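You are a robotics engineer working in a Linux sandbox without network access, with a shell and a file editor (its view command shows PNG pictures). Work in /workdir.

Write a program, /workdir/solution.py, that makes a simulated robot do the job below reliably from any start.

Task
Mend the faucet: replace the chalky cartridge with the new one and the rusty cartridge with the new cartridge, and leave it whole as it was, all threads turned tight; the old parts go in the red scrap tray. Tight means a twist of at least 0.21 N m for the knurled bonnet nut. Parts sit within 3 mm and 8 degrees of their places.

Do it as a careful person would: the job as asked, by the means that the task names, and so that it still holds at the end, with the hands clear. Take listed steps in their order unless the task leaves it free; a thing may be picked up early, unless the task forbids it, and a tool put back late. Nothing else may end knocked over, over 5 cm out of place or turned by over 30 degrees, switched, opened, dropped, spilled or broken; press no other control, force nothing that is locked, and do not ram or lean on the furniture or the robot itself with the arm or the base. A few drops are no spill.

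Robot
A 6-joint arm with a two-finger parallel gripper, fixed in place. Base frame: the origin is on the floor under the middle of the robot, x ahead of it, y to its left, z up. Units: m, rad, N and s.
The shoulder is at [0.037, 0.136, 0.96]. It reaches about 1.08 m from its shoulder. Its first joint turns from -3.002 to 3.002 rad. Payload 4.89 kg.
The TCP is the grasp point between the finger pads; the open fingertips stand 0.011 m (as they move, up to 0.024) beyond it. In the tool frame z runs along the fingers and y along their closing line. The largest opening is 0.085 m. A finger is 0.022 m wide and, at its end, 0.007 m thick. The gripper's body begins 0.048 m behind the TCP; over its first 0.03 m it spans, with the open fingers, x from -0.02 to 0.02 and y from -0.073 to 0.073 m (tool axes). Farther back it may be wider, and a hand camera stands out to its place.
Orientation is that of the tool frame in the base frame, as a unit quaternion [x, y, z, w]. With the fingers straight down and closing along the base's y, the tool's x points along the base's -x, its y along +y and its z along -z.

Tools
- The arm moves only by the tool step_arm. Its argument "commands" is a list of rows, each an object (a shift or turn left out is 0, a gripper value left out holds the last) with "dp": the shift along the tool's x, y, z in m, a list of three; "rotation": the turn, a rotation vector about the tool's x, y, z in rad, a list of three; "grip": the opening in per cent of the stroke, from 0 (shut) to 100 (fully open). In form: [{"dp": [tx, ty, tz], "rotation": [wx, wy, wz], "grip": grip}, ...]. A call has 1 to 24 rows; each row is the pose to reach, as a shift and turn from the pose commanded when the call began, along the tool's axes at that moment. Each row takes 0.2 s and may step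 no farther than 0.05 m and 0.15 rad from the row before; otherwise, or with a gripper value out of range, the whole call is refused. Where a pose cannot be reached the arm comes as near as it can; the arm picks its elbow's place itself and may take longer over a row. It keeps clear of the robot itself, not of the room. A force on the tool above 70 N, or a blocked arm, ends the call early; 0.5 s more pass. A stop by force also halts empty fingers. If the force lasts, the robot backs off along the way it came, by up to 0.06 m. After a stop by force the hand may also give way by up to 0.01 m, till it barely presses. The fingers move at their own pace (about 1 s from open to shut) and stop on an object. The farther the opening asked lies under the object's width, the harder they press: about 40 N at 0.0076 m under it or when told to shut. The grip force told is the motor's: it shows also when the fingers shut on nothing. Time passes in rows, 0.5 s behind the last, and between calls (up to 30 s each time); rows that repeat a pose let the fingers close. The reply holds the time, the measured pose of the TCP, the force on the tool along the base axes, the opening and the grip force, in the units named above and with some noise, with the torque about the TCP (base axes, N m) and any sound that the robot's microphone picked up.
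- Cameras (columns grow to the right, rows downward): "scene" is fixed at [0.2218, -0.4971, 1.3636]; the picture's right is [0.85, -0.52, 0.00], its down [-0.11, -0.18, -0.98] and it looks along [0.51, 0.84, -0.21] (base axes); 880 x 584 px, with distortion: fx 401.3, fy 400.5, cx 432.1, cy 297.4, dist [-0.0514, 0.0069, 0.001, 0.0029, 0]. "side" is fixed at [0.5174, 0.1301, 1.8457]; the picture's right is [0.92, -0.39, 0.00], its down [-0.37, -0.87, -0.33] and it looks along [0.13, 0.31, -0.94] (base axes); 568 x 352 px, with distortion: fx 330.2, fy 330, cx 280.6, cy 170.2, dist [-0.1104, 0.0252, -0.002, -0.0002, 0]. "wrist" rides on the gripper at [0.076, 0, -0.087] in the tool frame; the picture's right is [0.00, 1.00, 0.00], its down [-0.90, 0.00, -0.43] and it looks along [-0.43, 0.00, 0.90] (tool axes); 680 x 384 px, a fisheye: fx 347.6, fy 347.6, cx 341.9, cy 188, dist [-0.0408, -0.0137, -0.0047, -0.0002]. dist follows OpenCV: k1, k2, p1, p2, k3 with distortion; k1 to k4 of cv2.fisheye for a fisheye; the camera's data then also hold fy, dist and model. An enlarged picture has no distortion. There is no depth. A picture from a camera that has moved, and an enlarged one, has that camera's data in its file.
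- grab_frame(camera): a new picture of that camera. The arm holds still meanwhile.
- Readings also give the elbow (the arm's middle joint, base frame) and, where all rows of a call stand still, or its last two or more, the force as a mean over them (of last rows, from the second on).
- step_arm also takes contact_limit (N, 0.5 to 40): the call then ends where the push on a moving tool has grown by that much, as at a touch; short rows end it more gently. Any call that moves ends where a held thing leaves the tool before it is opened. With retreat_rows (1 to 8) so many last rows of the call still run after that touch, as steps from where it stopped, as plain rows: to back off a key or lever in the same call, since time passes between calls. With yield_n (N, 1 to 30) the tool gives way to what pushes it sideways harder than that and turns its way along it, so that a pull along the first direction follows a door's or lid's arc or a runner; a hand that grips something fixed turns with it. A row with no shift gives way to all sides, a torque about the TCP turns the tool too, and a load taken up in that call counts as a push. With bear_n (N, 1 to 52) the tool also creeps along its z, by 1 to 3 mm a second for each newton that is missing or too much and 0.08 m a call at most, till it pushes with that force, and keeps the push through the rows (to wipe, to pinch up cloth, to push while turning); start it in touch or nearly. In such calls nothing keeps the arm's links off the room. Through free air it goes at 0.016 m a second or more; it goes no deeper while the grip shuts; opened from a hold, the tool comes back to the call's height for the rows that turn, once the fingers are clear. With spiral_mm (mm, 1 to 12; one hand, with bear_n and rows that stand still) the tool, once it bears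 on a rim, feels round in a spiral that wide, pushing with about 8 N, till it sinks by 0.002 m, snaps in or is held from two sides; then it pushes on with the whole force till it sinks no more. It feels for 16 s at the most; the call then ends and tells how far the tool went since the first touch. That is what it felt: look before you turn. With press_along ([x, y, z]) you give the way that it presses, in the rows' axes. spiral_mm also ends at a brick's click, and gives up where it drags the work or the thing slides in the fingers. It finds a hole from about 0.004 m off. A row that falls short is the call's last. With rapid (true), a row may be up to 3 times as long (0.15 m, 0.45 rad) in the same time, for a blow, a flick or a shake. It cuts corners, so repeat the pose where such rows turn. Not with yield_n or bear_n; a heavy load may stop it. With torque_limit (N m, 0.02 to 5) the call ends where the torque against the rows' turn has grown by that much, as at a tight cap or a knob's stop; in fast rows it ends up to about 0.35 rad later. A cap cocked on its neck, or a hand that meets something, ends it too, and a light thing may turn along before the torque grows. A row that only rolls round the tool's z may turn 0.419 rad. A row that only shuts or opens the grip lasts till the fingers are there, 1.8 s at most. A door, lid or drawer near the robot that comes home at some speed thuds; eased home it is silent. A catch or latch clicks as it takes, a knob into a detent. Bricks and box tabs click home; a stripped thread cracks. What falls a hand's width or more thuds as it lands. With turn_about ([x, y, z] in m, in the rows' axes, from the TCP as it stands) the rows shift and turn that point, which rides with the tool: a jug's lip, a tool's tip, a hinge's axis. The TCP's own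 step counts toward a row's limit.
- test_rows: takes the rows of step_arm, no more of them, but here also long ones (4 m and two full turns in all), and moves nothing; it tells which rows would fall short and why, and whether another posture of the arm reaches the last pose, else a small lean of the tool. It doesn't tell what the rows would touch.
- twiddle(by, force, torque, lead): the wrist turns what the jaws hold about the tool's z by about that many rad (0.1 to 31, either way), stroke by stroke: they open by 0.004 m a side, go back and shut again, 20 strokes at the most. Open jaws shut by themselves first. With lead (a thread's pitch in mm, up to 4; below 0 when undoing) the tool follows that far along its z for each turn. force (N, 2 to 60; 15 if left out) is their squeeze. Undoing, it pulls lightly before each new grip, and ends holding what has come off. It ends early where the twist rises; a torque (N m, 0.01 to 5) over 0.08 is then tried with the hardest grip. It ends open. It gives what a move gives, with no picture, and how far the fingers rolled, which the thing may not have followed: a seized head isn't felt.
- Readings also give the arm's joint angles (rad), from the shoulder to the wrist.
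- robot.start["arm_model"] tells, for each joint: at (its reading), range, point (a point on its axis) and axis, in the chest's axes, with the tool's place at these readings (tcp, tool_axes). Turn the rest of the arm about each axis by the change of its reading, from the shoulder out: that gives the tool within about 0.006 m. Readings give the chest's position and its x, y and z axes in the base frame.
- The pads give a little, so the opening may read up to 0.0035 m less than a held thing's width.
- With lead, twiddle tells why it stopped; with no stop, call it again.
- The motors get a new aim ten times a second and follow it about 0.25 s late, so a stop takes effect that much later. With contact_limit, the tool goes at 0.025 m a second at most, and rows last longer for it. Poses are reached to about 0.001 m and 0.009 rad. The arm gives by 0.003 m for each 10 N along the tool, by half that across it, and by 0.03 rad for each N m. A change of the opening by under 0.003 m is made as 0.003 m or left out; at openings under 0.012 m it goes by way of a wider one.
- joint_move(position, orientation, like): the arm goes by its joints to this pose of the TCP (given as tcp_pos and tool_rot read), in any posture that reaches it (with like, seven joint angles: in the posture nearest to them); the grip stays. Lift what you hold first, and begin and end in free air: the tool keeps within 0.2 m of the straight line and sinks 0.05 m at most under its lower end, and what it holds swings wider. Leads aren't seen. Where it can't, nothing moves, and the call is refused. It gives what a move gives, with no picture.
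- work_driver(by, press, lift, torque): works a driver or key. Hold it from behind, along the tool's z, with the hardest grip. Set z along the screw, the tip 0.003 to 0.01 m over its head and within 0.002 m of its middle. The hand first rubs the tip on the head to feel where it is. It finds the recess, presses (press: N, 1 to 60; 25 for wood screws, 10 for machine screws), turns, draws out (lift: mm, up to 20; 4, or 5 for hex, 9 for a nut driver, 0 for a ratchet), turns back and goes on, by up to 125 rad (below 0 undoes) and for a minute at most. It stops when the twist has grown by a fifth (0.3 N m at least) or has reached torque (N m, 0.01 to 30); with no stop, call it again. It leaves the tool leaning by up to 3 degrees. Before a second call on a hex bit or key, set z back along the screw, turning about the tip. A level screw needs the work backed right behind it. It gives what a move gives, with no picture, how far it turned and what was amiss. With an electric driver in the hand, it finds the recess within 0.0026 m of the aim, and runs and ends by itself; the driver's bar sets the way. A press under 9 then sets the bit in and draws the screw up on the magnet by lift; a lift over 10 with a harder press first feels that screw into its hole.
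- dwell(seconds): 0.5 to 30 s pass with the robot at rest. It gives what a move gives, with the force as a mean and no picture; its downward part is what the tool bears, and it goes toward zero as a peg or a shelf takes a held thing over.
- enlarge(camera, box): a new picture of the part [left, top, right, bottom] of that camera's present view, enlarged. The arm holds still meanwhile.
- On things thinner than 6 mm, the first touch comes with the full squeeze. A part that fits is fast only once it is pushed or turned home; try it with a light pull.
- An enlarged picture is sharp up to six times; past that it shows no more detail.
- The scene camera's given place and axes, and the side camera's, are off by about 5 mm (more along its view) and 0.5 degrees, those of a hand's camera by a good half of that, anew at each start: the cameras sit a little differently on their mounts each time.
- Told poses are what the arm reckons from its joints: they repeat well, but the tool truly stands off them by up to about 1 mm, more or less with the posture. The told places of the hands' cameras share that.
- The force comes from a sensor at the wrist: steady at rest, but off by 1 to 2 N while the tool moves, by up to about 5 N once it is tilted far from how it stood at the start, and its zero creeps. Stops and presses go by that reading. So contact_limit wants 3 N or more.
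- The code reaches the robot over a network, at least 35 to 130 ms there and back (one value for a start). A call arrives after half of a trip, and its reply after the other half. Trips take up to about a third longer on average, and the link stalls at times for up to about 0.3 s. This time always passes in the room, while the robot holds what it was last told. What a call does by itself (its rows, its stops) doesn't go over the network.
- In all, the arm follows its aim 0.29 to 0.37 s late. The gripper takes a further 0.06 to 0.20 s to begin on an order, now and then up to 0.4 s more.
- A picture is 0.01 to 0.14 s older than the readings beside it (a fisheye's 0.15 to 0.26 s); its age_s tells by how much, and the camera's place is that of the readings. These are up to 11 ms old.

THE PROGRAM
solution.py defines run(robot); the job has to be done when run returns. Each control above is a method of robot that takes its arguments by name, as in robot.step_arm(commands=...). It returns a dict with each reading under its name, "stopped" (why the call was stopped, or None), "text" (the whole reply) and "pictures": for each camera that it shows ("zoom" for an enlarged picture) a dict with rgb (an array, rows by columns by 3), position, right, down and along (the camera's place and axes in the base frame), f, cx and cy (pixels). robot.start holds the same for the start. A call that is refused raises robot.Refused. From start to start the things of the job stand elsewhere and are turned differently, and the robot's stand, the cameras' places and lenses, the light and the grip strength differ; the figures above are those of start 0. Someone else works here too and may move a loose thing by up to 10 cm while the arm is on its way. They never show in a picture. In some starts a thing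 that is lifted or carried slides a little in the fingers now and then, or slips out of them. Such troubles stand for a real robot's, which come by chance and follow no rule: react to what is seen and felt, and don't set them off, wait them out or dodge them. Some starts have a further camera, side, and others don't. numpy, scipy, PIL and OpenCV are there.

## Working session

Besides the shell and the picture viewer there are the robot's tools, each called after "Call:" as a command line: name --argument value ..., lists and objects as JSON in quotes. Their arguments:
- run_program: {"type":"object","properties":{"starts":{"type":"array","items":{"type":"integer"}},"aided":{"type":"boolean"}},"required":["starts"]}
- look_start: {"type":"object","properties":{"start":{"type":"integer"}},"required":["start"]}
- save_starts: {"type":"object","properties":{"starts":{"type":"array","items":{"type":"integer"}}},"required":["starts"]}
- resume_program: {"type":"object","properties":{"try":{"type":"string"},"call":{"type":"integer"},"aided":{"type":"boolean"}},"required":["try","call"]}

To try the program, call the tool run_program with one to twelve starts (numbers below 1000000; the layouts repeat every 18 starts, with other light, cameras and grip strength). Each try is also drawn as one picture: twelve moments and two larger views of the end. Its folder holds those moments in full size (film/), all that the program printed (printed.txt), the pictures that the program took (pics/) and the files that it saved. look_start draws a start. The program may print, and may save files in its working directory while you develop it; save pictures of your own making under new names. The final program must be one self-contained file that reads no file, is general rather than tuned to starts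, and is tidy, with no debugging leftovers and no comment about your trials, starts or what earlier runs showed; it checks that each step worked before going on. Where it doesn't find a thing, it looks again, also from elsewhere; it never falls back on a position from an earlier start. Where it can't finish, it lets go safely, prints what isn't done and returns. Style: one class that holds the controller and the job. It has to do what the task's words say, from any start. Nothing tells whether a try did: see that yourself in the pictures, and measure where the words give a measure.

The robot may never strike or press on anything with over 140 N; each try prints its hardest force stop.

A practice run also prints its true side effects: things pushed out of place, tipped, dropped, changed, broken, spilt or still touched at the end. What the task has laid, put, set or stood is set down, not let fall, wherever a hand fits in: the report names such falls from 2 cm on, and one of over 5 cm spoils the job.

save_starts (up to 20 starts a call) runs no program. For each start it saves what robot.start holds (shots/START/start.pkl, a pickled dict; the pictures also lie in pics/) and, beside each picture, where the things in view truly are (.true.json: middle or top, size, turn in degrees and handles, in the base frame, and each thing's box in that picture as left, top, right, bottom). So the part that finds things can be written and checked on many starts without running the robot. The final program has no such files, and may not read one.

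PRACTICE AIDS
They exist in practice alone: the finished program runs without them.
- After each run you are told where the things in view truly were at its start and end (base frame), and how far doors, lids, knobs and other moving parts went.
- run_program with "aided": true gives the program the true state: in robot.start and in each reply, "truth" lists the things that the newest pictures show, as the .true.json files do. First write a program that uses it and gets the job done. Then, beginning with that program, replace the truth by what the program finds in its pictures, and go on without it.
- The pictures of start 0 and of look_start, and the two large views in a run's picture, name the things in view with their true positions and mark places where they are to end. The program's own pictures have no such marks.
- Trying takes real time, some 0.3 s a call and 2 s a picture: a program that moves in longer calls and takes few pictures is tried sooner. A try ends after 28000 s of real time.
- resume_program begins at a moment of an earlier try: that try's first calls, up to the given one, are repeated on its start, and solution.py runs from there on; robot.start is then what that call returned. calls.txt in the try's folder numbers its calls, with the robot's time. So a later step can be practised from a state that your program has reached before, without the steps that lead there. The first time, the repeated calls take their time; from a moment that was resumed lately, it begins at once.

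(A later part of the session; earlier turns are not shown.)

```bash
cd /workdir; sed -n 1050,1594p solution.py
```

```text
            if self.adopt(handle, self.recognise(handle, self.middle(handle), [handle.foot[2]], [UP])):
                views.append(handle.view)
                feet.append(handle.foot)
        if len(views) < 0.6 * len(poses):
            raise RuntimeError(f"the {handle.name} is not where it was seen")
        handle.foot = np.mean(feet, axis=0)
        return views

    def locate(self, part, fitting=False):
        """Find a part, last from just before its grasp unless it is hidden from there, and tell that grasp."""
        sightings, hidden = 0, False
        for attempt in range(6):
            if part.lost:
                expected = self.middle(part)
                self.search(part)
                hidden = attempt > 0 and np.linalg.norm(self.middle(part) - expected) < 0.004
            part.lost = True
            grasp = self.plan_grasp(part, fitting)
            part.lost = False
            there = np.linalg.norm(grasp.place - HOVER * grasp.tool[:, 2] - self.tcp) < 0.012
            if hidden or sightings > 1 or sightings and there and np.trace(grasp.tool.T @ self.tool) > 2.9:
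                return grasp
            self.hover(part, grasp)
            part.lost = not self.track(part)
            sightings = 0 if part.lost else sightings + 1
        part.tried.append(grasp)
        raise RuntimeError(f"cannot make out the {part.name}")

    def hover(self, part, grasp):
        """Go to just before a grasp, with the fingers out of the camera's way if there is room."""
        place = grasp.place - HOVER * grasp.tool[:, 2]
        roomy = self.crowding(place[None], grasp.tool[None], WIDE, self.zones(self.relief(part)))[0] == 0
        self.grip(WIDE if roomy else grasp.opening)
        self.travel(place, grasp.tool)

    def track(self, part):
        """Correct a part's pose from a near view, if it can on the same ground; tell whether it is there."""
        views = [self.shoot(self.middle(part), 0.5 * part.height + 0.02)]
        tilt = FIXED if abs(part.axis[2]) > 0.999 else SPACE
        doubts = [(part.foot, part.axis, tilt, 0.2), (part.foot + 0.01 * UP, part.axis, SPACE, 0.25)]
        if not any(self.rides(part, valve) for valve in self.valves):
            doubts.append((part.foot + 2 * part.waist * part.axis, -part.axis, tilt, 0.2))
        fits = [self.fit(part, views, part.foot, part.axis, PLANE, UP[None], reach=0.006)]
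        for foot, axis, tilt, doubt in doubts:
            fits.append(self.fit(part, views, foot, axis, tilt=tilt, reach=0.006))
            fits[-1].merit *= 1 - doubt
        return self.adopt(part, fits)

    def adopt(self, part, fits):
        """Give a part the pose of the best of these fits, if that is good enough and possible."""
        fits = [fit for fit in fits if fit.quality > GOOD_FIT and self.possible(part, fit, 0.01)]
        if not fits:
            return False
        best = max(fits, key=lambda fit: fit.merit)
        part.axis = np.sign(best.axis[2]) * UP if abs(best.axis[2]) > 0.998 else best.axis
        part.foot, part.view, part.lost = best.middle - part.axis * part.height / 2, best.views[0], False
        return True

    def possible(self, part, fit, doubt):
        """Whether a pose is neither under the ground, nor in the air, nor that of the part's twin."""
        if not self.valves:
            return True
        twins = [other for other in self.parts if other.shape is part.shape and not (other is part or other.lost)]
        ground = self.seat + (DECK if self.over_deck(fit.middle) else TABLE)
        on_valve = any(self.span(fit.middle - valve.foot) < 0.03 for valve in self.valves)
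        return (-doubt < fit.foot[2] + self.lowest(part, fit.axis) - ground < doubt + (0.07 if on_valve else 0.025)
                and all(self.span(fit.middle - self.middle(twin)) > 0.016 for twin in twins))

    def sight(self, point, radius, turns=(-1.1, 1.1)):
        """Near views of a point, from these sides."""
        views = []
        relief = self.relief(wary=True)
        for turn in turns:
            tool = self.facing(self.bearing(point) + turn, 0.15)
            places = self.within_reach(point - np.arange(0.09, 0.3, 0.02)[:, None] * tool[:, 2], tool[:, 2])
            tools = self.swing(tool[:, 2], self.unit(self.unit(point - places) + tool[:, 2])) @ tool
            clear = self.gap(self.hand_points(places, tools, WIDE), relief) > 0.015
            near = np.argmax(clear & self.reaches(places, tools))
            self.grip(WIDE)
            self.travel(places[near], tools[near])
            views.append(self.shoot(point, radius))
        return views

    def sight_valve(self, valve, part):
        """Centre a valve on itself or on a part on it; tell whether that was seen, and at its right height."""
        foot = valve.foot + (NUT_TIGHT if part is valve.nut else 0.0) * UP
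        views = self.sight(foot + 0.7 * part.height * UP, 0.022 + max(part.radius, 0.013))
        fits = [self.fit(part, views, foot, UP, PLANE if part is valve else SPACE, reach=reach)
                for reach in (0.005, 0.015)]
        fit = max(fits, key=lambda fit: fit.merit)
        if fit.quality < 0.4 or abs(fit.foot[2] - foot[2]) > 0.004:
            return False
        self.centre(valve, fit)
        valve.sighted = True
        return True

    def survey(self):
        """Measure both valves anew by the outermost part on each, in case the faucet has been pushed."""
        for valve in self.valves:
            parts = [part for part in (valve.handle, valve.nut, valve.new, valve) if part and not part.lost]
            self.sight_valve(valve, next(part for part in parts if self.rides(part, valve)))

    def centre(self, valve, reference):
        """Put a valve, with all that is on it, on the axis of something just measured."""
        for part in [part for part in self.parts if self.rides(part, valve)]:
            part.foot = np.append(reference.foot[:2], part.foot[2])

    def search(self, part):
        """Look for a part from above, first where it was last, then all over the work place.

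        Faint likenesses, and places where grasping it has failed, wait until nothing better has turned up.
        """
        middle, along, back = self.frame()
        places = [middle + right * along + behind * back
                  for behind in (-0.08, 0.15, -0.25) for right in (-0.25, 0.05, 0.35)]
        places.sort(key=lambda place: self.span(place - self.middle(part)))
        waiting = []
        for place in [self.middle(part) - 0.05 * back] + places:
            sightings = [[fit for fit in self.recognise(part, spot, [level], self.resting_axes(part), SPACE)
                          if self.possible(part, fit, 0.03)]
                         for spot, level in self.spots(part, self.overview(place))[:7]]
            for fits in sorted(filter(None, sightings), key=lambda fits: -fits[0].quality):
                failures = sum(self.span(fits[0].middle - grasp.place) < 0.06 for grasp in part.tried)
                if failures > 1 or fits[0].quality < part.sure:
                    waiting.append((0.3 * failures - fits[0].quality, fits))
                elif self.confirm(part, fits):
                    return
        for _ in range(5):
            if waiting:
                fits = min(waiting, key=lambda entry: entry[0])[1]
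                if self.confirm(part, fits):
                    return
                waiting = [entry for entry in waiting if self.span(entry[1][0].middle - fits[0].middle) > 0.03]
        raise RuntimeError(f"cannot find the {part.name}")

    def spots(self, part, view):
        """Places of a part's colour, each with the level of the ground there, the nearest to the part first."""
        eye = self.camera(view)[0]
        spots = []
        for ray in self.blobs(part, view):
            level = self.seat + (DECK if self.over_deck(self.meet(eye, ray, self.seat + 0.01)) else TABLE)
            spot = self.meet(eye, ray, level + 0.02)
            if ray[2] < -0.5 and self.span(spot - self.shoulder) < 1.1:
                spots.append((spot, level))
        return sorted(spots, key=lambda entry: self.span(entry[0] - self.middle(part)))

    def confirm(self, part, finds):
        """Look at a find from near, if it lies then from both ends, and weigh all poses that look like it."""
        best = finds[0]
        across = (np.arctan2(best.axis[1], best.axis[0]) - self.bearing(best.middle)) % np.pi
        turns = np.clip([across - np.pi, across], -2.3, 2.3) if abs(best.axis[2]) < 0.7 else (-1.3, 1.3)
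        views = self.sight(best.middle, 0.5 * part.height + 0.025, turns) + best.views
        sight = self.unit(best.middle - self.camera(best.views[0])[0])
        mirrored = best.axis - 2 * (best.axis @ sight) * sight
        poses = [(find.foot, find.axis) for find in finds] + [
            (best.foot + part.waist * (best.axis - axis), axis) for axis in (-best.axis, mirrored, -mirrored)]
        fits = [self.fit(part, views, foot, axis, tilt=SPACE, reach=0.012) for foot, axis in poses]
        for fit in fits:
            singles = [self.fit(part, [view], fit.foot, fit.axis, reach=0.0012) for view in views]
            fit.quality = np.median([single.quality for single in singles])
            fit.merit = sum(single.merit for single in singles)
        return self.adopt(part, fits)

    def recognise(self, part, spot, levels, axes, tilt=FIXED):
        """Try these resting poses on an enlarged view of a spot; tell the likely fits, the best first."""
        view = self.shoot(spot, 0.06)
        eye = self.camera(view)[0]
        shrink = 5
        mask = np.clip(self.tone(view, part.colour)[::shrink, ::shrink] / part.strength - 0.5, 0, 1)
        rays = self.rays(view, shrink * np.dstack(np.indices(mask.shape)[::-1]).astype(float))
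        sight = self.unit(spot - eye)
        off_sight = np.linalg.norm(self.unit(rays) - sight, axis=-1) * np.linalg.norm(spot - eye)
        guesses = []
        for level in levels:
            for axis in axes:
                height = level - self.lowest(part, axis) + axis[2] * part.height / 2
                anchor = self.meet(eye, rays[len(mask) // 2, mask.shape[1] // 2], height) - axis * part.height / 2
                body = self.trace(part, anchor, axis, eye, rays.reshape(-1, 3))[0].reshape(mask.shape) == PAINT
                rim = ndimage.binary_dilation(body, iterations=4) & ~body
                kernel = body / max(body.sum(), 1) - rim / max(rim.sum(), 1)
                scores = np.where(off_sight < 0.04, cv2.filter2D(mask.astype(float), -1, kernel), -1)
                best = np.unravel_index(scores.argmax(), scores.shape)
                guesses.append((scores[best], self.meet(eye, rays[best], height) - axis * part.height / 2, axis))
        guesses.sort(key=lambda guess: -guess[0])
        guesses = [guess for rank, guess in enumerate(guesses) if rank < 6 or abs(guess[2][2]) == 1]
        fits = [self.fit(part, [view], foot, axis, tilt=tilt, reach=0.008)
                for score, foot, axis in guesses if score > 0.2]
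        return sorted([fit for fit in fits if fit.quality > 0.8 * GOOD_FIT], key=lambda fit: -fit.merit)

    def blobs(self, part, view):
        """Rays to the small patches of a part's colour, the most distinct first; wide areas of it are left out."""
        mask = (self.tone(view, part.colour) > part.strength).astype(np.float32)
        disc = cv2.getStructuringElement(cv2.MORPH_ELLIPSE, (41, 41))
        mask *= 1 - ndimage.maximum_filter(cv2.morphologyEx(mask, cv2.MORPH_OPEN, disc), 9)
        scores = cv2.GaussianBlur(mask, (0, 0), 5) - 1.5 * cv2.GaussianBlur(mask, (0, 0), 22)
        rows, columns = np.nonzero((scores == ndimage.maximum_filter(scores, 25)) & (scores > 0.22))
        order = np.argsort(-scores[rows, columns])
        return self.unit(self.rays(view, np.column_stack([columns, rows])[order].astype(float)))

    def overview(self, place):
        """A wide view from high over a place; it also adds to the map of the bare table."""
        tool = self.facing(self.bearing(place), -0.2)
        self.travel(self.within_reach(np.append(place[:2], self.seat + 0.25), tool[:, 2]), tool)
        if self.held is None:
            self.grip(WIDE)
        view = self.shoot()
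        light = np.log(cv2.GaussianBlur(view.rgb.astype(np.float32), (0, 0), 1.5) + 25)
        slope = np.hypot(*np.gradient(light, axis=(0, 1))).max(-1)
        plain = (slope < 0.012) & (np.ptp(light - np.log(self.cast), axis=-1) < 0.15)
        self.smooth |= self.to_grid(view, ndimage.binary_erosion(plain, iterations=2), self.seat + TABLE)
        return view

    def map_table(self, valve=None):
        """Map the bare table anew round a valve, or round the whole faucet."""
        middle, along, back = self.frame()
        self.smooth[:] = False
        for right in (-0.2, 0.1):
            view = self.overview(middle + right * along)
        pixels = np.rint(self.project(view, self.grid[self.bare()] + TABLE * UP)).astype(int)
        pixels = pixels[((pixels >= 0) & (pixels < view.rgb.shape[1::-1])).all(1)]
        self.balance(view.rgb[pixels[:, 1], pixels[:, 0]])
        if valve is not None:
            valve.mapped = True

    def bare(self):
        """The smooth cells that hang together with the table just behind the faucet."""
        middle, along, back = self.frame()
        right, behind = (self.grid - middle) @ along, (self.grid - middle) @ back
        labels, _ = ndimage.label(ndimage.binary_opening(self.smooth & ~self.over_deck(self.grid), iterations=2))
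        votes = np.bincount(labels[(np.abs(right) < 0.2) & (np.abs(behind - 0.15) < 0.05)], minlength=2)
        return labels == 1 + votes[1:].argmax()

    def to_grid(self, view, mask, level):
        """Lay a picture's mask on the grid at this level; what the hand hides is left out."""
        points = np.dstack([self.grid[..., :2], np.full(self.grid.shape[:2], level)]).reshape(-1, 3)
        shown = self.sample(mask.astype(np.float32), self.project(view, points)) > 0.5
        shown[shown] = ~self.behind_fingers(view, points[shown])
        if self.held is not None:
            eye = self.camera(view)[0]
            shown[shown] = self.trace(self.held, self.held.foot, self.held.axis, eye, points[shown] - eye)[0] == HOLE
        return shown.reshape(self.grid.shape[:2])

    def lettering(self, handle, turn=0.0, half=42):
        """A square of a handle's cap as last seen, at this turn from the faucet's long axis."""
        _, along, _ = self.frame()
        axes = np.array([along, np.cross(UP, along)]) @ (self.swing(UP, handle.axis) @ self.spin(turn * UP)).T
        ticks = 0.0002 * np.arange(-half, half + 1)
        square = handle.foot + handle.height * handle.axis + np.dstack(np.meshgrid(ticks, ticks)) @ axes
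        tones = np.nan_to_num(self.sample(self.tone(handle.view, handle.colour), self.project(handle.view, square)))
        return (tones - ndimage.gaussian_filter(tones, 8)).astype(np.float32)

    def cap_turn(self, handle):
< truncated lines 253-261 >
        """A picture of the hand camera: all of it, or enlarged round a point."""
        if point is None:
            return self.make_view(self.robot.grab_frame(camera="wrist")["pictures"]["wrist"])
        as_at_start = self.lens.tcp + self.lens.tool @ ((point - self.tcp) @ self.tool)
        size = np.array(self.lens.rgb.shape[1::-1])
        distance = np.linalg.norm(as_at_start - self.lens.told[0])
        half = int(np.clip(self.lens.focal[0] * radius / distance, 57, size[1] / 2))
        centre = np.clip(self.project(self.lens, as_at_start), half, size - half).astype(int)
        box = [*(centre - half).tolist(), *(centre + half).tolist()]
        return self.make_view(self.robot.enlarge(camera="wrist", box=box)["pictures"]["zoom"])

    def make_view(self, picture):
        axes = np.column_stack([picture["right"], picture["down"], picture["along"]])
        return Record(rgb=picture["rgb"], told=(np.array(picture["position"]), Rotation.from_matrix(axes).as_matrix()),
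                      focal=np.array([picture["f"], picture.get("fy", picture["f"])]),
                      centre=np.array([picture["cx"], picture["cy"]]),
                      bend=[*picture["dist"][::-1], 1] if picture.get("model") == "fisheye" else None,
                      tcp=self.tcp, tool=self.tool, width=self.width, tones={})

    def camera(self, view):
        place, axes = view.told
        return place + axes @ self.mount[:3], axes @ self.spin(self.mount[3:])

    def project(self, view, points):
        place, axes = self.camera(view)
        local = (points - place) @ axes
        if view.bend is None:
            return local[..., :2] / np.maximum(local[..., 2:], 1e-6) * view.focal + view.centre
        off = np.linalg.norm(local[..., :2], axis=-1, keepdims=True) + 1e-12
        angle = np.arctan2(off, local[..., 2:])
        bent = np.where(angle < 1.1, angle * np.polyval(view.bend, angle ** 2), 10.0)
        return local[..., :2] / off * bent * view.focal + view.centre

    def rays(self, view, pixels):
        plane = (pixels - view.centre) / view.focal
        if view.bend is not None:
            angle = bent = np.linalg.norm(plane, axis=-1, keepdims=True) + 1e-12
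            for _ in range(6):
                angle = np.minimum(bent / np.polyval(view.bend, angle ** 2), 1.3)
            plane = plane / bent * np.tan(angle)
        return np.concatenate([plane, np.ones_like(plane[..., :1])], axis=-1) @ self.camera(view)[1].T

    def balance(self, colours):
        """Take the camera's colour cast from pixels that are mostly grey."""
        colours = colours[(colours.max(1) < 250) & (colours.min(1) > 50)].astype(float)
        if len(colours) > 100:
            self.cast = np.median(colours / colours.mean(1, keepdims=True), axis=0)

    def tone(self, view, colour):
        """How red, blue or brassy each pixel is, whatever the light."""
        if colour not in view.tones:
            rgb = cv2.GaussianBlur((view.rgb / self.cast).astype(np.float32), (0, 0), 0.8 if view.bend else 1.5)
            r, g, b = np.moveaxis(rgb, 2, 0)
            grey = (r + g + b) / 3
            tones = {"red": np.minimum(r - g, r - b) - 0.5 * np.abs(g - b),
                     "blue": np.minimum(b - r, 2 * (b - g)),
                     "brass": np.minimum(r - b, 2 * (g - b))}
            view.tones[colour] = tones[colour] / (grey + 0.25 * np.percentile(grey, 85))
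        return view.tones[colour]

    @staticmethod
    def sample(image, pixels):
        return ndimage.map_coordinates(image, [pixels[..., 1], pixels[..., 0]], order=1, cval=np.nan)

    @staticmethod
    def trace(part, foot, axis, eye, rays):
        """The surface that each ray meets first (HOLE for none), and at what multiple of the ray."""
        low, high, radius, surface = np.array(part.shape).T
        height, climb = (eye - foot) @ axis, (rays @ axis)[:, None] + 1e-12
        start, across = eye - foot - height * axis, rays - climb * axis
        a, b = (across ** 2).sum(1)[:, None] + 1e-18, (across @ start)[:, None]
        square = b * b - a * (start @ start - radius ** 2)
        root = np.sqrt(np.maximum(square, 0))
        ends = (low - height) / climb, (high - height) / climb
        enter = np.maximum((-b - root) / a, np.minimum(*ends))
        leave = np.minimum((-b + root) / a, np.maximum(*ends))
        enter[(square < 0) | (enter > leave)] = np.inf
        solid = enter.copy()
        for hole in 2 * np.flatnonzero(surface == HOLE).tolist():
            inside = (solid > enter[:, [hole]] - 1e-9) & (solid < leave[:, [hole]])
            solid = np.where(inside, leave[:, [hole]], solid)
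        solid[(solid > leave - 1e-9) | (surface == HOLE)] = np.inf
        depth = solid.min(1)
        return np.where(np.isfinite(depth), surface[solid.argmin(1)], HOLE), depth

    @staticmethod
    def behind_box(eye, points, corners):
        ends = (np.array(corners)[:, None] - eye) / (points - eye + 1e-12)
        return ends.min(0).max(1) < np.minimum(ends.max(0).min(1), 1.0)

    def behind_fingers(self, view, points):
        eye, points = ((places - view.tcp) @ view.tool for places in (self.camera(view)[0], points))
        inner, tip = view.width / 2 - 0.0007, self.tip_reach(view.width) + 0.002
        boxes = np.array([[[-0.0125, inner, -0.02], [0.0125, inner + 0.016, tip]],
                          [[-0.021, inner, -0.08], [0.021, inner + 0.04, tip - 0.04]]])
        return np.any([self.behind_box(eye, points, box * [1, side, 1]) for box in boxes for side in (1, -1)], axis=0)

    def behind_deck(self, view, points):
        middle, along, back = self.frame()
        axes = np.column_stack([along, back, UP])
        eye, points = ((places - middle) @ axes for places in (self.camera(view)[0], points))
        half = np.array(DECK_HALF_SIZE)
        return self.behind_box(eye, points, [[*-half, TABLE], [*half, DECK - 0.01]])

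    def outline(self, view, part, foot, axis):
        """Points, pixels and outward normals of the border of a part's colour, and which of them are in sight."""
        eye = self.camera(view)[0]
        toward = eye - foot - (eye - foot) @ axis * axis + 1e-9
        near = self.unit(toward)
        side = np.cross(axis, near)
        points, tangents = [], []
        for low, high, radius, _ in part.shape:
            angles = np.linspace(0, 2 * np.pi, int(radius * 6000), endpoint=False)[:, None]
            for height in (low, high) if high - low > 3e-4 else (high,):
                points.append(foot + height * axis + radius * (np.cos(angles) * near + np.sin(angles) * side))
                tangents.append(np.cos(angles) * side - np.sin(angles) * near)
            graze = min(radius / np.linalg.norm(toward), 1.0)
            heights = np.arange(low + 0.0007, high, 0.001)[:, None]
            for sign in (1, -1):
                points.append(foot + heights * axis + radius * (graze * near + sign * np.sqrt(1 - graze ** 2) * side))
                tangents.append(axis + 0 * heights)
        points, tangents = np.vstack(points), np.vstack(tangents)
        pixels = self.project(view, points)
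        normals = self.unit((self.project(view, points + 1e-4 * tangents) - pixels)[:, ::-1] * [1, -1])
        ahead, behind = (self.trace(part, foot, axis, eye, self.rays(view, pixels + sign * normals))[0] == PAINT
                         for sign in (0.4, -0.4))
        normals[ahead] *= -1
        points, pixels, normals = (values[ahead != behind] for values in (points, pixels, normals))
        seen = ~self.behind_fingers(view, points)
        if self.valves:
            seen &= ~self.behind_deck(view, points)
        for other in self.parts:
            if not (other is part or other.lost) and self.span(other.foot - foot) < 0.06:
                seen &= self.trace(other, other.foot, other.axis, eye, points - eye)[1] > 0.999
        return points, pixels, normals, seen

    def edges(self, view, part, foot, axis, reach):
        """Outline points in sight, the way across the edge, how far off it lies, its weight; and their full count."""
        points, pixels, normals, seen = self.outline(view, part, foot, axis)
        slopes = np.column_stack([((self.project(view, points + nudge) - pixels) * normals).sum(1)
                                  for nudge in 1e-5 * SPACE]) / 1e-5
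        scales = np.linalg.norm(slopes, axis=1, keepdims=True)
        steps = np.linspace(-reach, reach, 41)
        spread = np.maximum(1.0, reach / 12 * scales)
        inner, outer = (self.sample(self.tone(view, part.colour),
                                    pixels[:, None] + (steps * scales + sign * spread)[..., None] * normals[:, None])
                        for sign in (-1, 1))
        seen &= np.isfinite(inner + outer).all(1)
        drops = (inner - outer)[seen]
        best = np.clip((drops * (1 - 0.6 * (steps / reach) ** 2)).argmax(1), 1, 39)
        before, peak, after = (drops[np.arange(len(drops)), best + k] for k in (-1, 0, 1))
        finer = np.clip((before - after) / np.minimum(2 * (before - 2 * peak + after), -1e-9), -1, 1)
        weights = np.clip(peak / min(0.08, 0.5 * part.strength) - 0.15, 0, 1)
        return points[seen], (slopes / scales)[seen], steps[best] + finer * reach / 20, weights, len(seen)

    def fit(self, part, views, foot, axis, shift=SPACE, tilt=FIXED, reach=0.005, calibrate=False):
        """Draw a part's outline onto the colour edges.

        The quality is the share of the outline that then lies on an edge; the merit also grows with its length.
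        """
        for reach in np.geomspace(reach, 0.0008, 7):
            middle = foot + axis * part.height / 2
            rows, offsets, weights, count = [], [], [], 0
            for view in views:
                points, across, offset, weight, length = self.edges(view, part, foot, axis, reach)
                count += length
                row = [across @ shift.T, 25 * np.cross(points - middle, across) @ tilt.T]
                if calibrate:
                    eye, axes = self.camera(view)
                    row += [-across @ axes, -2 * np.cross(points - eye, across) @ axes]
                rows.append(np.hstack(row))
                offsets.append(offset)
                weights.append(weight)
            rows, offsets, weights = np.vstack(rows), np.concatenate(offsets), np.concatenate(weights)
            if len(rows) < 25:
                return Record(foot=foot, axis=axis, middle=middle, views=views, quality=0.0, merit=0.0)
            step = np.zeros(rows.shape[1])
            for spread in reach * np.array([1.0, 0.5, 0.3, 0.2]):
                weighted = rows.T * weights / (1 + ((offsets - rows @ step) / spread) ** 2) ** 2
                step = np.linalg.solve(weighted @ rows + 0.02 * np.eye(len(step)), weighted @ offsets)
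            moves, turns, mount = np.split(step, [len(shift), len(shift) + len(tilt)])
            axis = self.spin(25 * turns @ tilt) @ axis
            foot = middle + moves @ shift - axis * part.height / 2
            if calibrate:
                self.mount = self.mount + mount * [1, 1, 1, 2, 2, 2]
        hits = np.sum(weights * (np.abs(offsets - rows @ step) < 0.0004))
        return Record(foot=foot, axis=axis, middle=middle, views=views,
                      quality=hits / max(len(rows), 0.5 * count), merit=hits - 0.3 * len(rows))

    # ------------------------------------------------------------------ geometry

    @staticmethod
    def make_part(kind, name, colour, strength, foot=None):
        return Record(**kind, name=name, colour=colour, strength=strength, foot=foot, axis=UP,
                      lost=False, tried=[], twist=0.0)

    def frame(self):
        """The faucet's middle at the height of the seat, the way from hot to cold, and the way to its back."""
        hot, cold = (valve.foot for valve in self.valves)
        middle, along = (hot + cold) / 2, self.unit((cold - hot) * [1, 1, 0])
        back = np.cross(UP, along)
        return middle, along, back * np.sign(back @ (middle - self.shoulder))

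    def over_deck(self, points):
        middle, along, back = self.frame()
        return (np.abs((points - middle) @ np.column_stack([along, back])) < DECK_HALF_SIZE).all(-1)

    def lay(self, part, point, axis, level):
        """Take a part to rest at this level with its middle over a point."""
        part.axis = axis
        part.foot = np.append((point - axis * part.height / 2)[:2], self.seat + level - self.lowest(part, axis))

    def rides(self, part, valve):
        return part.axis[2] > 0.94 and self.span(self.middle(part) - valve.foot) < 0.007

    @staticmethod
    def upright(part):
        return part.axis[2] > 0.9

    @staticmethod
    def middle(part):
        return part.foot + part.axis * part.height / 2

    def top(self, part):
        return part.foot[2] - self.lowest(part, -part.axis)

    @staticmethod
    def lowest(part, axis):
        """The height of a part's lowest point over its foot."""
        return min(min(low * axis[2], high * axis[2]) - radius * np.hypot(*axis[:2])
                   for low, high, radius, _ in part.shape)

    def resting_axes(self, part):
        return [UP, -UP] + [self.resting_axis(part, self.flat(k * np.pi / 12)) for k in range(24)]

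    def resting_axis(self, part, axis):
        """The nearest axis with which a part rests on level ground."""
        if abs(axis[2]) > 0.7:
            return np.sign(axis[2]) * UP
        return self.unit(self.unit(axis * [1, 1, 0]) + part.lying * UP)

    def bearing(self, place):
        return np.arctan2((place - self.shoulder)[..., 1], (place - self.shoulder)[..., 0])

    @staticmethod
    def facing(heading, lean=0.0):
        """The tool pointing down, its camera looking toward the heading and its fingers leaning that way."""
        return Rotation.from_euler("ZY", [heading, -lean]).as_matrix() @ np.diag([-1.0, 1.0, -1.0])

    @classmethod
    def swing(cls, start, end):
        """The least rotation from one direction to another."""
        normal = np.cross(start, end)
        angle = np.arctan2(np.linalg.norm(normal, axis=-1), (start * end).sum(-1))
        return cls.spin(cls.unit(normal) * angle[..., None])

    @classmethod
    def square(cls, direction, axis):
        """The direction nearest to the given one that is square to an axis."""
        return cls.unit(direction - (direction @ axis)[..., None] * axis)

    @staticmethod
    def spin(vector):
        return Rotation.from_rotvec(vector).as_matrix()

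    @staticmethod
    def meet(eye, ray, level):
        return eye + ray * (level - eye[2]) / min(ray[2], -1e-6)

    @staticmethod
    def flat(angle):
        return np.stack([np.cos(angle), np.sin(angle), np.zeros_like(angle)], -1)

    @staticmethod
    def span(vector):
        return np.hypot(vector[..., 0], vector[..., 1])

    @staticmethod
    def unit(vector):
        return vector / (np.linalg.norm(vector, axis=-1, keepdims=True) + 1e-15)


def run(robot):
    FaucetJob(robot).run()
```

```bash
cd /workdir; sed -n 774,786p solution.py; echo ....; sed -n 1300,1311p solution.py; echo ....; cat dev/t11.py; cat dev/off.py; cat dev/tail.py; cat dev/lim.py; ls runs/034_start1014 | head -20
```

```text
        points, costs = np.dstack([self.grid[..., :2], ground])[::stride, ::stride], costs[::stride, ::stride]
        points = points[costs < np.inf][np.argsort(costs[costs < np.inf])][:900:3]
        return points - axis * [1, 1, 0] * part.height / 2 - self.lowest(part, axis) * UP

    def relief(self, without=None, wary=False):
        """The height of everything known over the grid, a little widened; when wary, all but bare table is clutter."""
        middle, along, back = self.frame()
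        heights = np.where(~self.bare() if wary else False, TABLE + CLUTTER_HEIGHT - 0.002, TABLE)
        heights = np.where(self.over_deck(self.grid), DECK, heights)
        spout = middle + SPOUT_SETBACK * back
        for rose in [spout] + [valve.foot for valve in self.valves]:
            heights[self.span(self.grid - rose) < ROSE_RADIUS] = 0.002
        heights[self.under(spout, -SPOUT_LENGTH * back, SPOUT_RADIUS)] = SPOUT
....

    def cap_turn(self, handle):
        """By how much a handle is turned from the way it first stood on the faucet, if its word can be read."""
        turns = np.radians(np.arange(-180, 180, 2))
        matches = [cv2.matchTemplate(self.lettering(handle, turn, 50), handle.word, cv2.TM_CCOEFF_NORMED).max()
                   for turn in turns]
        return turns[np.argmax(matches)] if max(matches) > 0.6 else 0.0

    # ------------------------------------------------------------------ pictures and fitting

    def shoot(self, point=None, radius=None):
        """A picture of the hand camera: all of it, or enlarged round a point."""
....
from off import *
from main import *
import re,os
def rebuild(name):
    r=Run(name); j=r.job; txt=open(r.d+'/log.txt').read()
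    ms=list(re.finditer(r'^pick new cartridge \[(.*?)\] \[(.*?)\]\n(?:.*\n)*?plan_placing: \[(.*?)\] \[0. 0. 1.\] z\[(.*?)\] x\[(.*?)\]',txt,re.M))
    ms=[m for m in ms if abs(float(m[2].split()[2]))<0.5]
    if not ms: return
    m=ms[0]; n=int(re.findall(r'^  \[(\d+)\]',txt[:m.end()],re.M)[-1])
    tr=[t for k in range(60) if isinstance(r.log[k][2],dict) for t in r.log[k][2].get('truth',[])]
    j.seat=0.8245
    for s in('hot','cold'):
        f=np.array([*[t for t in tr if t['name']==s+' handle'][0]['centre'][:2],j.seat])
        v=j.make_part(VALVE,s,'brass',.3,f); j.valves.append(v); j.parts.append(v)
    steps=np.arange(-0.6,0.6,CELL); j.grid=np.stack(np.meshgrid(steps,steps,0.0,indexing='ij'),-1)[:,:,0]+j.frame()[0]; j.smooth=np.zeros(j.grid.shape[:2],bool)
    side='cold' if 'take_off_handle == cold' in txt[:m.start()] else 'hot'
    n0=int(re.search(r'take_off_handle == %s valve call (\d+)'%side,txt)[1])
    for k in range(n0,n):
        if r.log[k-1][0]=='grab_frame':
            v=r.view(k); j.travel=lambda *a:None; j.grip=lambda *a:None; j.shoot=lambda:v; j.overview(j.frame()[0])
    del j.travel
    p=j.make_part(NEW_CARTRIDGE,'nc','blue',.15,np.array(m[1].split(),float)); p.axis=j.unit(np.array(m[2].split(),float)); p.valve=j.valves[0]
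    j.read(r.log[n-2][2]); j.take(p); j.read(r.log[n-1][2]); j.aim=j.tcp,j.tool
    z,x=(j.unit(np.array(m[k].split(),float)) for k in(4,5)); x=j.square(x,z); tool=np.stack([x,np.cross(z,x),z],-1); foot=np.array(m[3].split(),float)
    def go():
        out=[]; j.follow=lambda poses,**k: out.extend(poses); j.travel(*j.align(foot+0.04*UP,UP,tool))
        return np.array([(a+j.load()@b.T)[:,2].min()-0.76 for a,b in out])
    a=go(); im=j.bare().copy()
    j.smooth|=j.under(p.foot,p.height*p.axis,p.radius+MARG); b=go()
    print(name,n,'%.2f'%((p.foot-j.frame()[0])@j.frame()[1]),(a[::2]*100).round().astype(int),(b[::2]*100).round().astype(int))
    img=np.dstack([im,j.bare(),j.bare()]).astype(np.uint8)*200; img[j.cells(foot)]=(255,0,0); cv2.circle(img,tuple(int(c) for c in j.cells(foot)[::-1]),4,(255,0,0),-1)
    Image.fromarray(img[::-1,::-1]).save(f'/workdir/pics/b_{name}.png'); return f'/workdir/pics/b_{name}.png'
MARG=0.02
fs=[rebuild(f'032_start{k}') for k in (700,701,702,703,704,706,707,708,709,710,711)]
from mont import mont; mont('/workdir/pics/m.png',[f for f in fs if f][:8],4,380)
"""offline helpers"""
import sys,pickle,glob,numpy as np,importlib
sys.path.insert(0,'/workdir/dev')
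from PIL import Image
import main as M
from pv import picmap
np.set_printoptions(precision=4,suppress=True,linewidth=200)
class R:
    class Refused(Exception): pass
class Run:
    def __init__(s,name):
        s.d=sorted(glob.glob(f'/workdir/runs/{name}'))[-1]
        s.pics,s.log,s.start=picmap(s.d); r=R(); r.start=s.start; s.job=M.FaucetJob(r)
        import re
        for l in open(s.d+'/log.txt'):
            m=re.match(r'calibrate: mount \[(.*?)\] cast \[(.*?)\]',l)
            if m: s.job.mount=np.array(m[1].split(),float)/1e3; s.job.cast=np.array(m[2].split(),float)
    def view(s,n):
        k=n-1
        while s.log[k][0]!='step_arm' and k>0: k-=1
        s.job.read(s.log[k][2])
        p=dict(list(s.log[n-1][2]['pictures'].values())[0]); p['rgb']=np.array(Image.open(s.pics[n]).convert('RGB'))
        return s.job.make_view(p)
    def truth(s,n): return s.log[n-1][2].get('truth',[])
import cv2
def overlay(j,v,part,foot,axis,name,size=None):
    im=np.ascontiguousarray(np.clip(v.rgb*(170/np.percentile(v.rgb,80)),0,255).astype(np.uint8)).copy()
    _,px,_,seen=j.outline(v,part,foot,axis); px=px[seen]
    for p in px: cv2.circle(im,(int(round(p[0])),int(round(p[1]))),1,(0,255,0),-1)
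    Image.fromarray(im).save(name); return name


# ===== development instrumentation =====
import pickle as _pk, functools as _ft, time as _tm
np.set_printoptions(precision=4, suppress=True, linewidth=220)
class _Proxy:
    def __init__(s, robot, out):
        s._r = robot; s.start = robot.start; s.Refused = robot.Refused; s.log = []; s.out = out; s.n = 0; s.t = 0; s.truth = {}; s.seen = {}; s.tcp = np.zeros(3); s.limit = globals().get('LIMIT', 10**9)
    def __getattr__(s, name):
        f = getattr(s._r, name)
        def call(**kw):
            s.n += 1
            if s.n > s.limit: raise KeyboardInterrupt
            try: o = f(**kw)
            except s.Refused as e:
                s.log.append((name, kw, str(e))); s.out(f'  [{s.n}] REFUSED {e}'); raise
            r = dict(o)
            if r.get('pictures'): r['pictures'] = {k: {a: b for a, b in v.items() if a != 'rgb'} for k, v in r['pictures'].items()}
            s.log.append((name, kw, r)); s.t = o.get('time_s', s.t)
            if 'truth' in o:
                new = {}
                for x in o['truth']:
                    if 'centre' in x and 'tilt' in x and 'ball' not in x['name'] and any(k in x['name'] for k in ('cartridge', 'handle', 'bonnet', 'demonstration', 'tray')): new.setdefault(x['name'], []).append(x)
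                for nm, xs in new.items():
                    for x in xs:
                        old = s.seen.setdefault(nm, []); c = np.array(x['centre'])
                        near = [k for k in old if np.linalg.norm(np.array(k['centre']) - c) < 0.0025 and abs(k['tilt'] - x['tilt']) < 4]
                        if not near:
                            far = np.linalg.norm(c - s.tcp) > 0.075
                            if old and far: s.out(f"TRUTH {nm} {x['centre']} yaw {x['yaw']} tilt {x['tilt']}")
                            old.append(x); del old[:-(2 if nm in ('new cartridge', 'knurled bonnet nut') else 1) * (1 if far else 50)]
                s.truth = o['truth']
            s.tcp = np.array(o.get('tcp_pos', s.tcp))
            if name == 'step_arm':
                opt = {k: v for k, v in kw.items() if k != 'commands'}; c = kw['commands']
                s.out(f"  [{s.n}] t{s.t:.0f} {len(c)}r {'g%.0f' % c[0]['grip'] if 'grip' in c[0] else ''}{opt or ''} p{o['tcp_pos']} q6 {o['joint angles'][-1]} F{o['wrist_force']} Tz{o['torque'][2]} w{o['gripper_width']} {(o['stopped'] or '')[:110]} {o.get('heard') or ''}")
            else: s.out(f"  [{s.n}] {name} {kw.get('box', '')}")
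            return o
        return call
def _instrument(job, px, out):
    def terr(part, foot=None, axis=None):
        foot = part.foot if foot is None else foot; axis = part.axis if axis is None else axis
        m = foot + axis * part.height / 2; key = part.name.split()[-1]
        c = [np.array(t['centre']) - m for t in px.truth if key in t['name'] and 'centre' in t and 'union' not in t['name'] and 'holder' not in t['name']]
        return f'err{(-min(c, key=np.linalg.norm) * 1e3).round(1)}' if c else ''
    def wrap(name, after=None, before=None):
        f = getattr(job, name)
        @_ft.wraps(f)
        def g(*a, **k):
            if before: out(f'{name} {before(*a, **k)}')
            r = f(*a, **k)
            if after: out(f'{name}: {after(r, *a, **k)}')
            return r
        setattr(job, name, g)
    for n in ('take_off_handle', 'take_off_nut', 'scrap_cartridge', 'fit_cartridge', 'fit_nut', 'fit_handle', 'tighten', 'unscrew', 'press_home'):
        wrap(n, before=lambda v: f'== {v.name} call {px.n}')
    for n in ('search', 'fetch', 'pick', 'locate'): wrap(n, before=lambda p, *a, **k: f'{p.name} {p.foot} {p.axis}')
    wrap('fit', after=lambda r, p, v, *a, **k: f'[{px.n}] {p.name} q{r.quality:.2f} m{r.merit:.0f} {r.foot} {r.axis} {terr(p, r.foot, r.axis)}')
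    wrap('calibrate', after=lambda r, h, c: f'mount {job.mount * 1e3} cast {job.cast}')
    wrap('measure_hold', after=lambda r: f'{job.held.name} hold {job.held.hold[0] * 1e3} {job.held.hold[1]}')
    wrap('plan_placing', after=lambda r, *a, **k: f'{r[0]} {r[1]} z{r[2][:, 2]} x{r[2][:, 0]}')
    wrap('plan_grasp', after=lambda r, p, *a, **k: f'{p.name} {r.place} z{r.tool[:, 2]} y{r.tool[:, 1]} w{r.width} useful {r.useful} cost {r.cost:.2f}')
    wrap('cap_turn', after=lambda r, *a: f'{np.degrees(r)}')
    wrap('centre', before=lambda v, r: f'{v.name} moves {(r.foot - v.foot)[:2] * 1e3}')
def run(robot):
    lines = []; px = _Proxy(robot, lines.append); job = FaucetJob(px); _instrument(job, px, lines.append)
    import builtins
    last = []
    def say(*a):
        if last[-1:] != [a] and 'slipped out' not in str(a[0]) or 'slipped out' in str(a[0]) and not (last and 'INJECTED' in str(last[-1][0])): builtins.print(f'[{px.n}]', *[str(x).replace('Trouble while trying to ', '') for x in a])
        last.append(a); lines.append('PRINT ' + ' '.join(map(str, a)))
    globals()['print'] = say
    try:
        if 'scenario' in globals(): scenario(job, px)
        else: job.run()
    except KeyboardInterrupt: say('call limit')
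    except Exception:
        import traceback; say(traceback.format_exc()[-900:])
    finally:
        open('log.txt', 'w').write('\n'.join(lines))
        st = dict(robot.start); st['pictures'] = {'wrist': st['pictures']['wrist']}
        _pk.dump((st, px.log), open('replies.pkl', 'wb'))
LIMIT=1800
calls.txt
film
film.png
log.txt
pics
printed.txt
replies.pkl
solution.py
```

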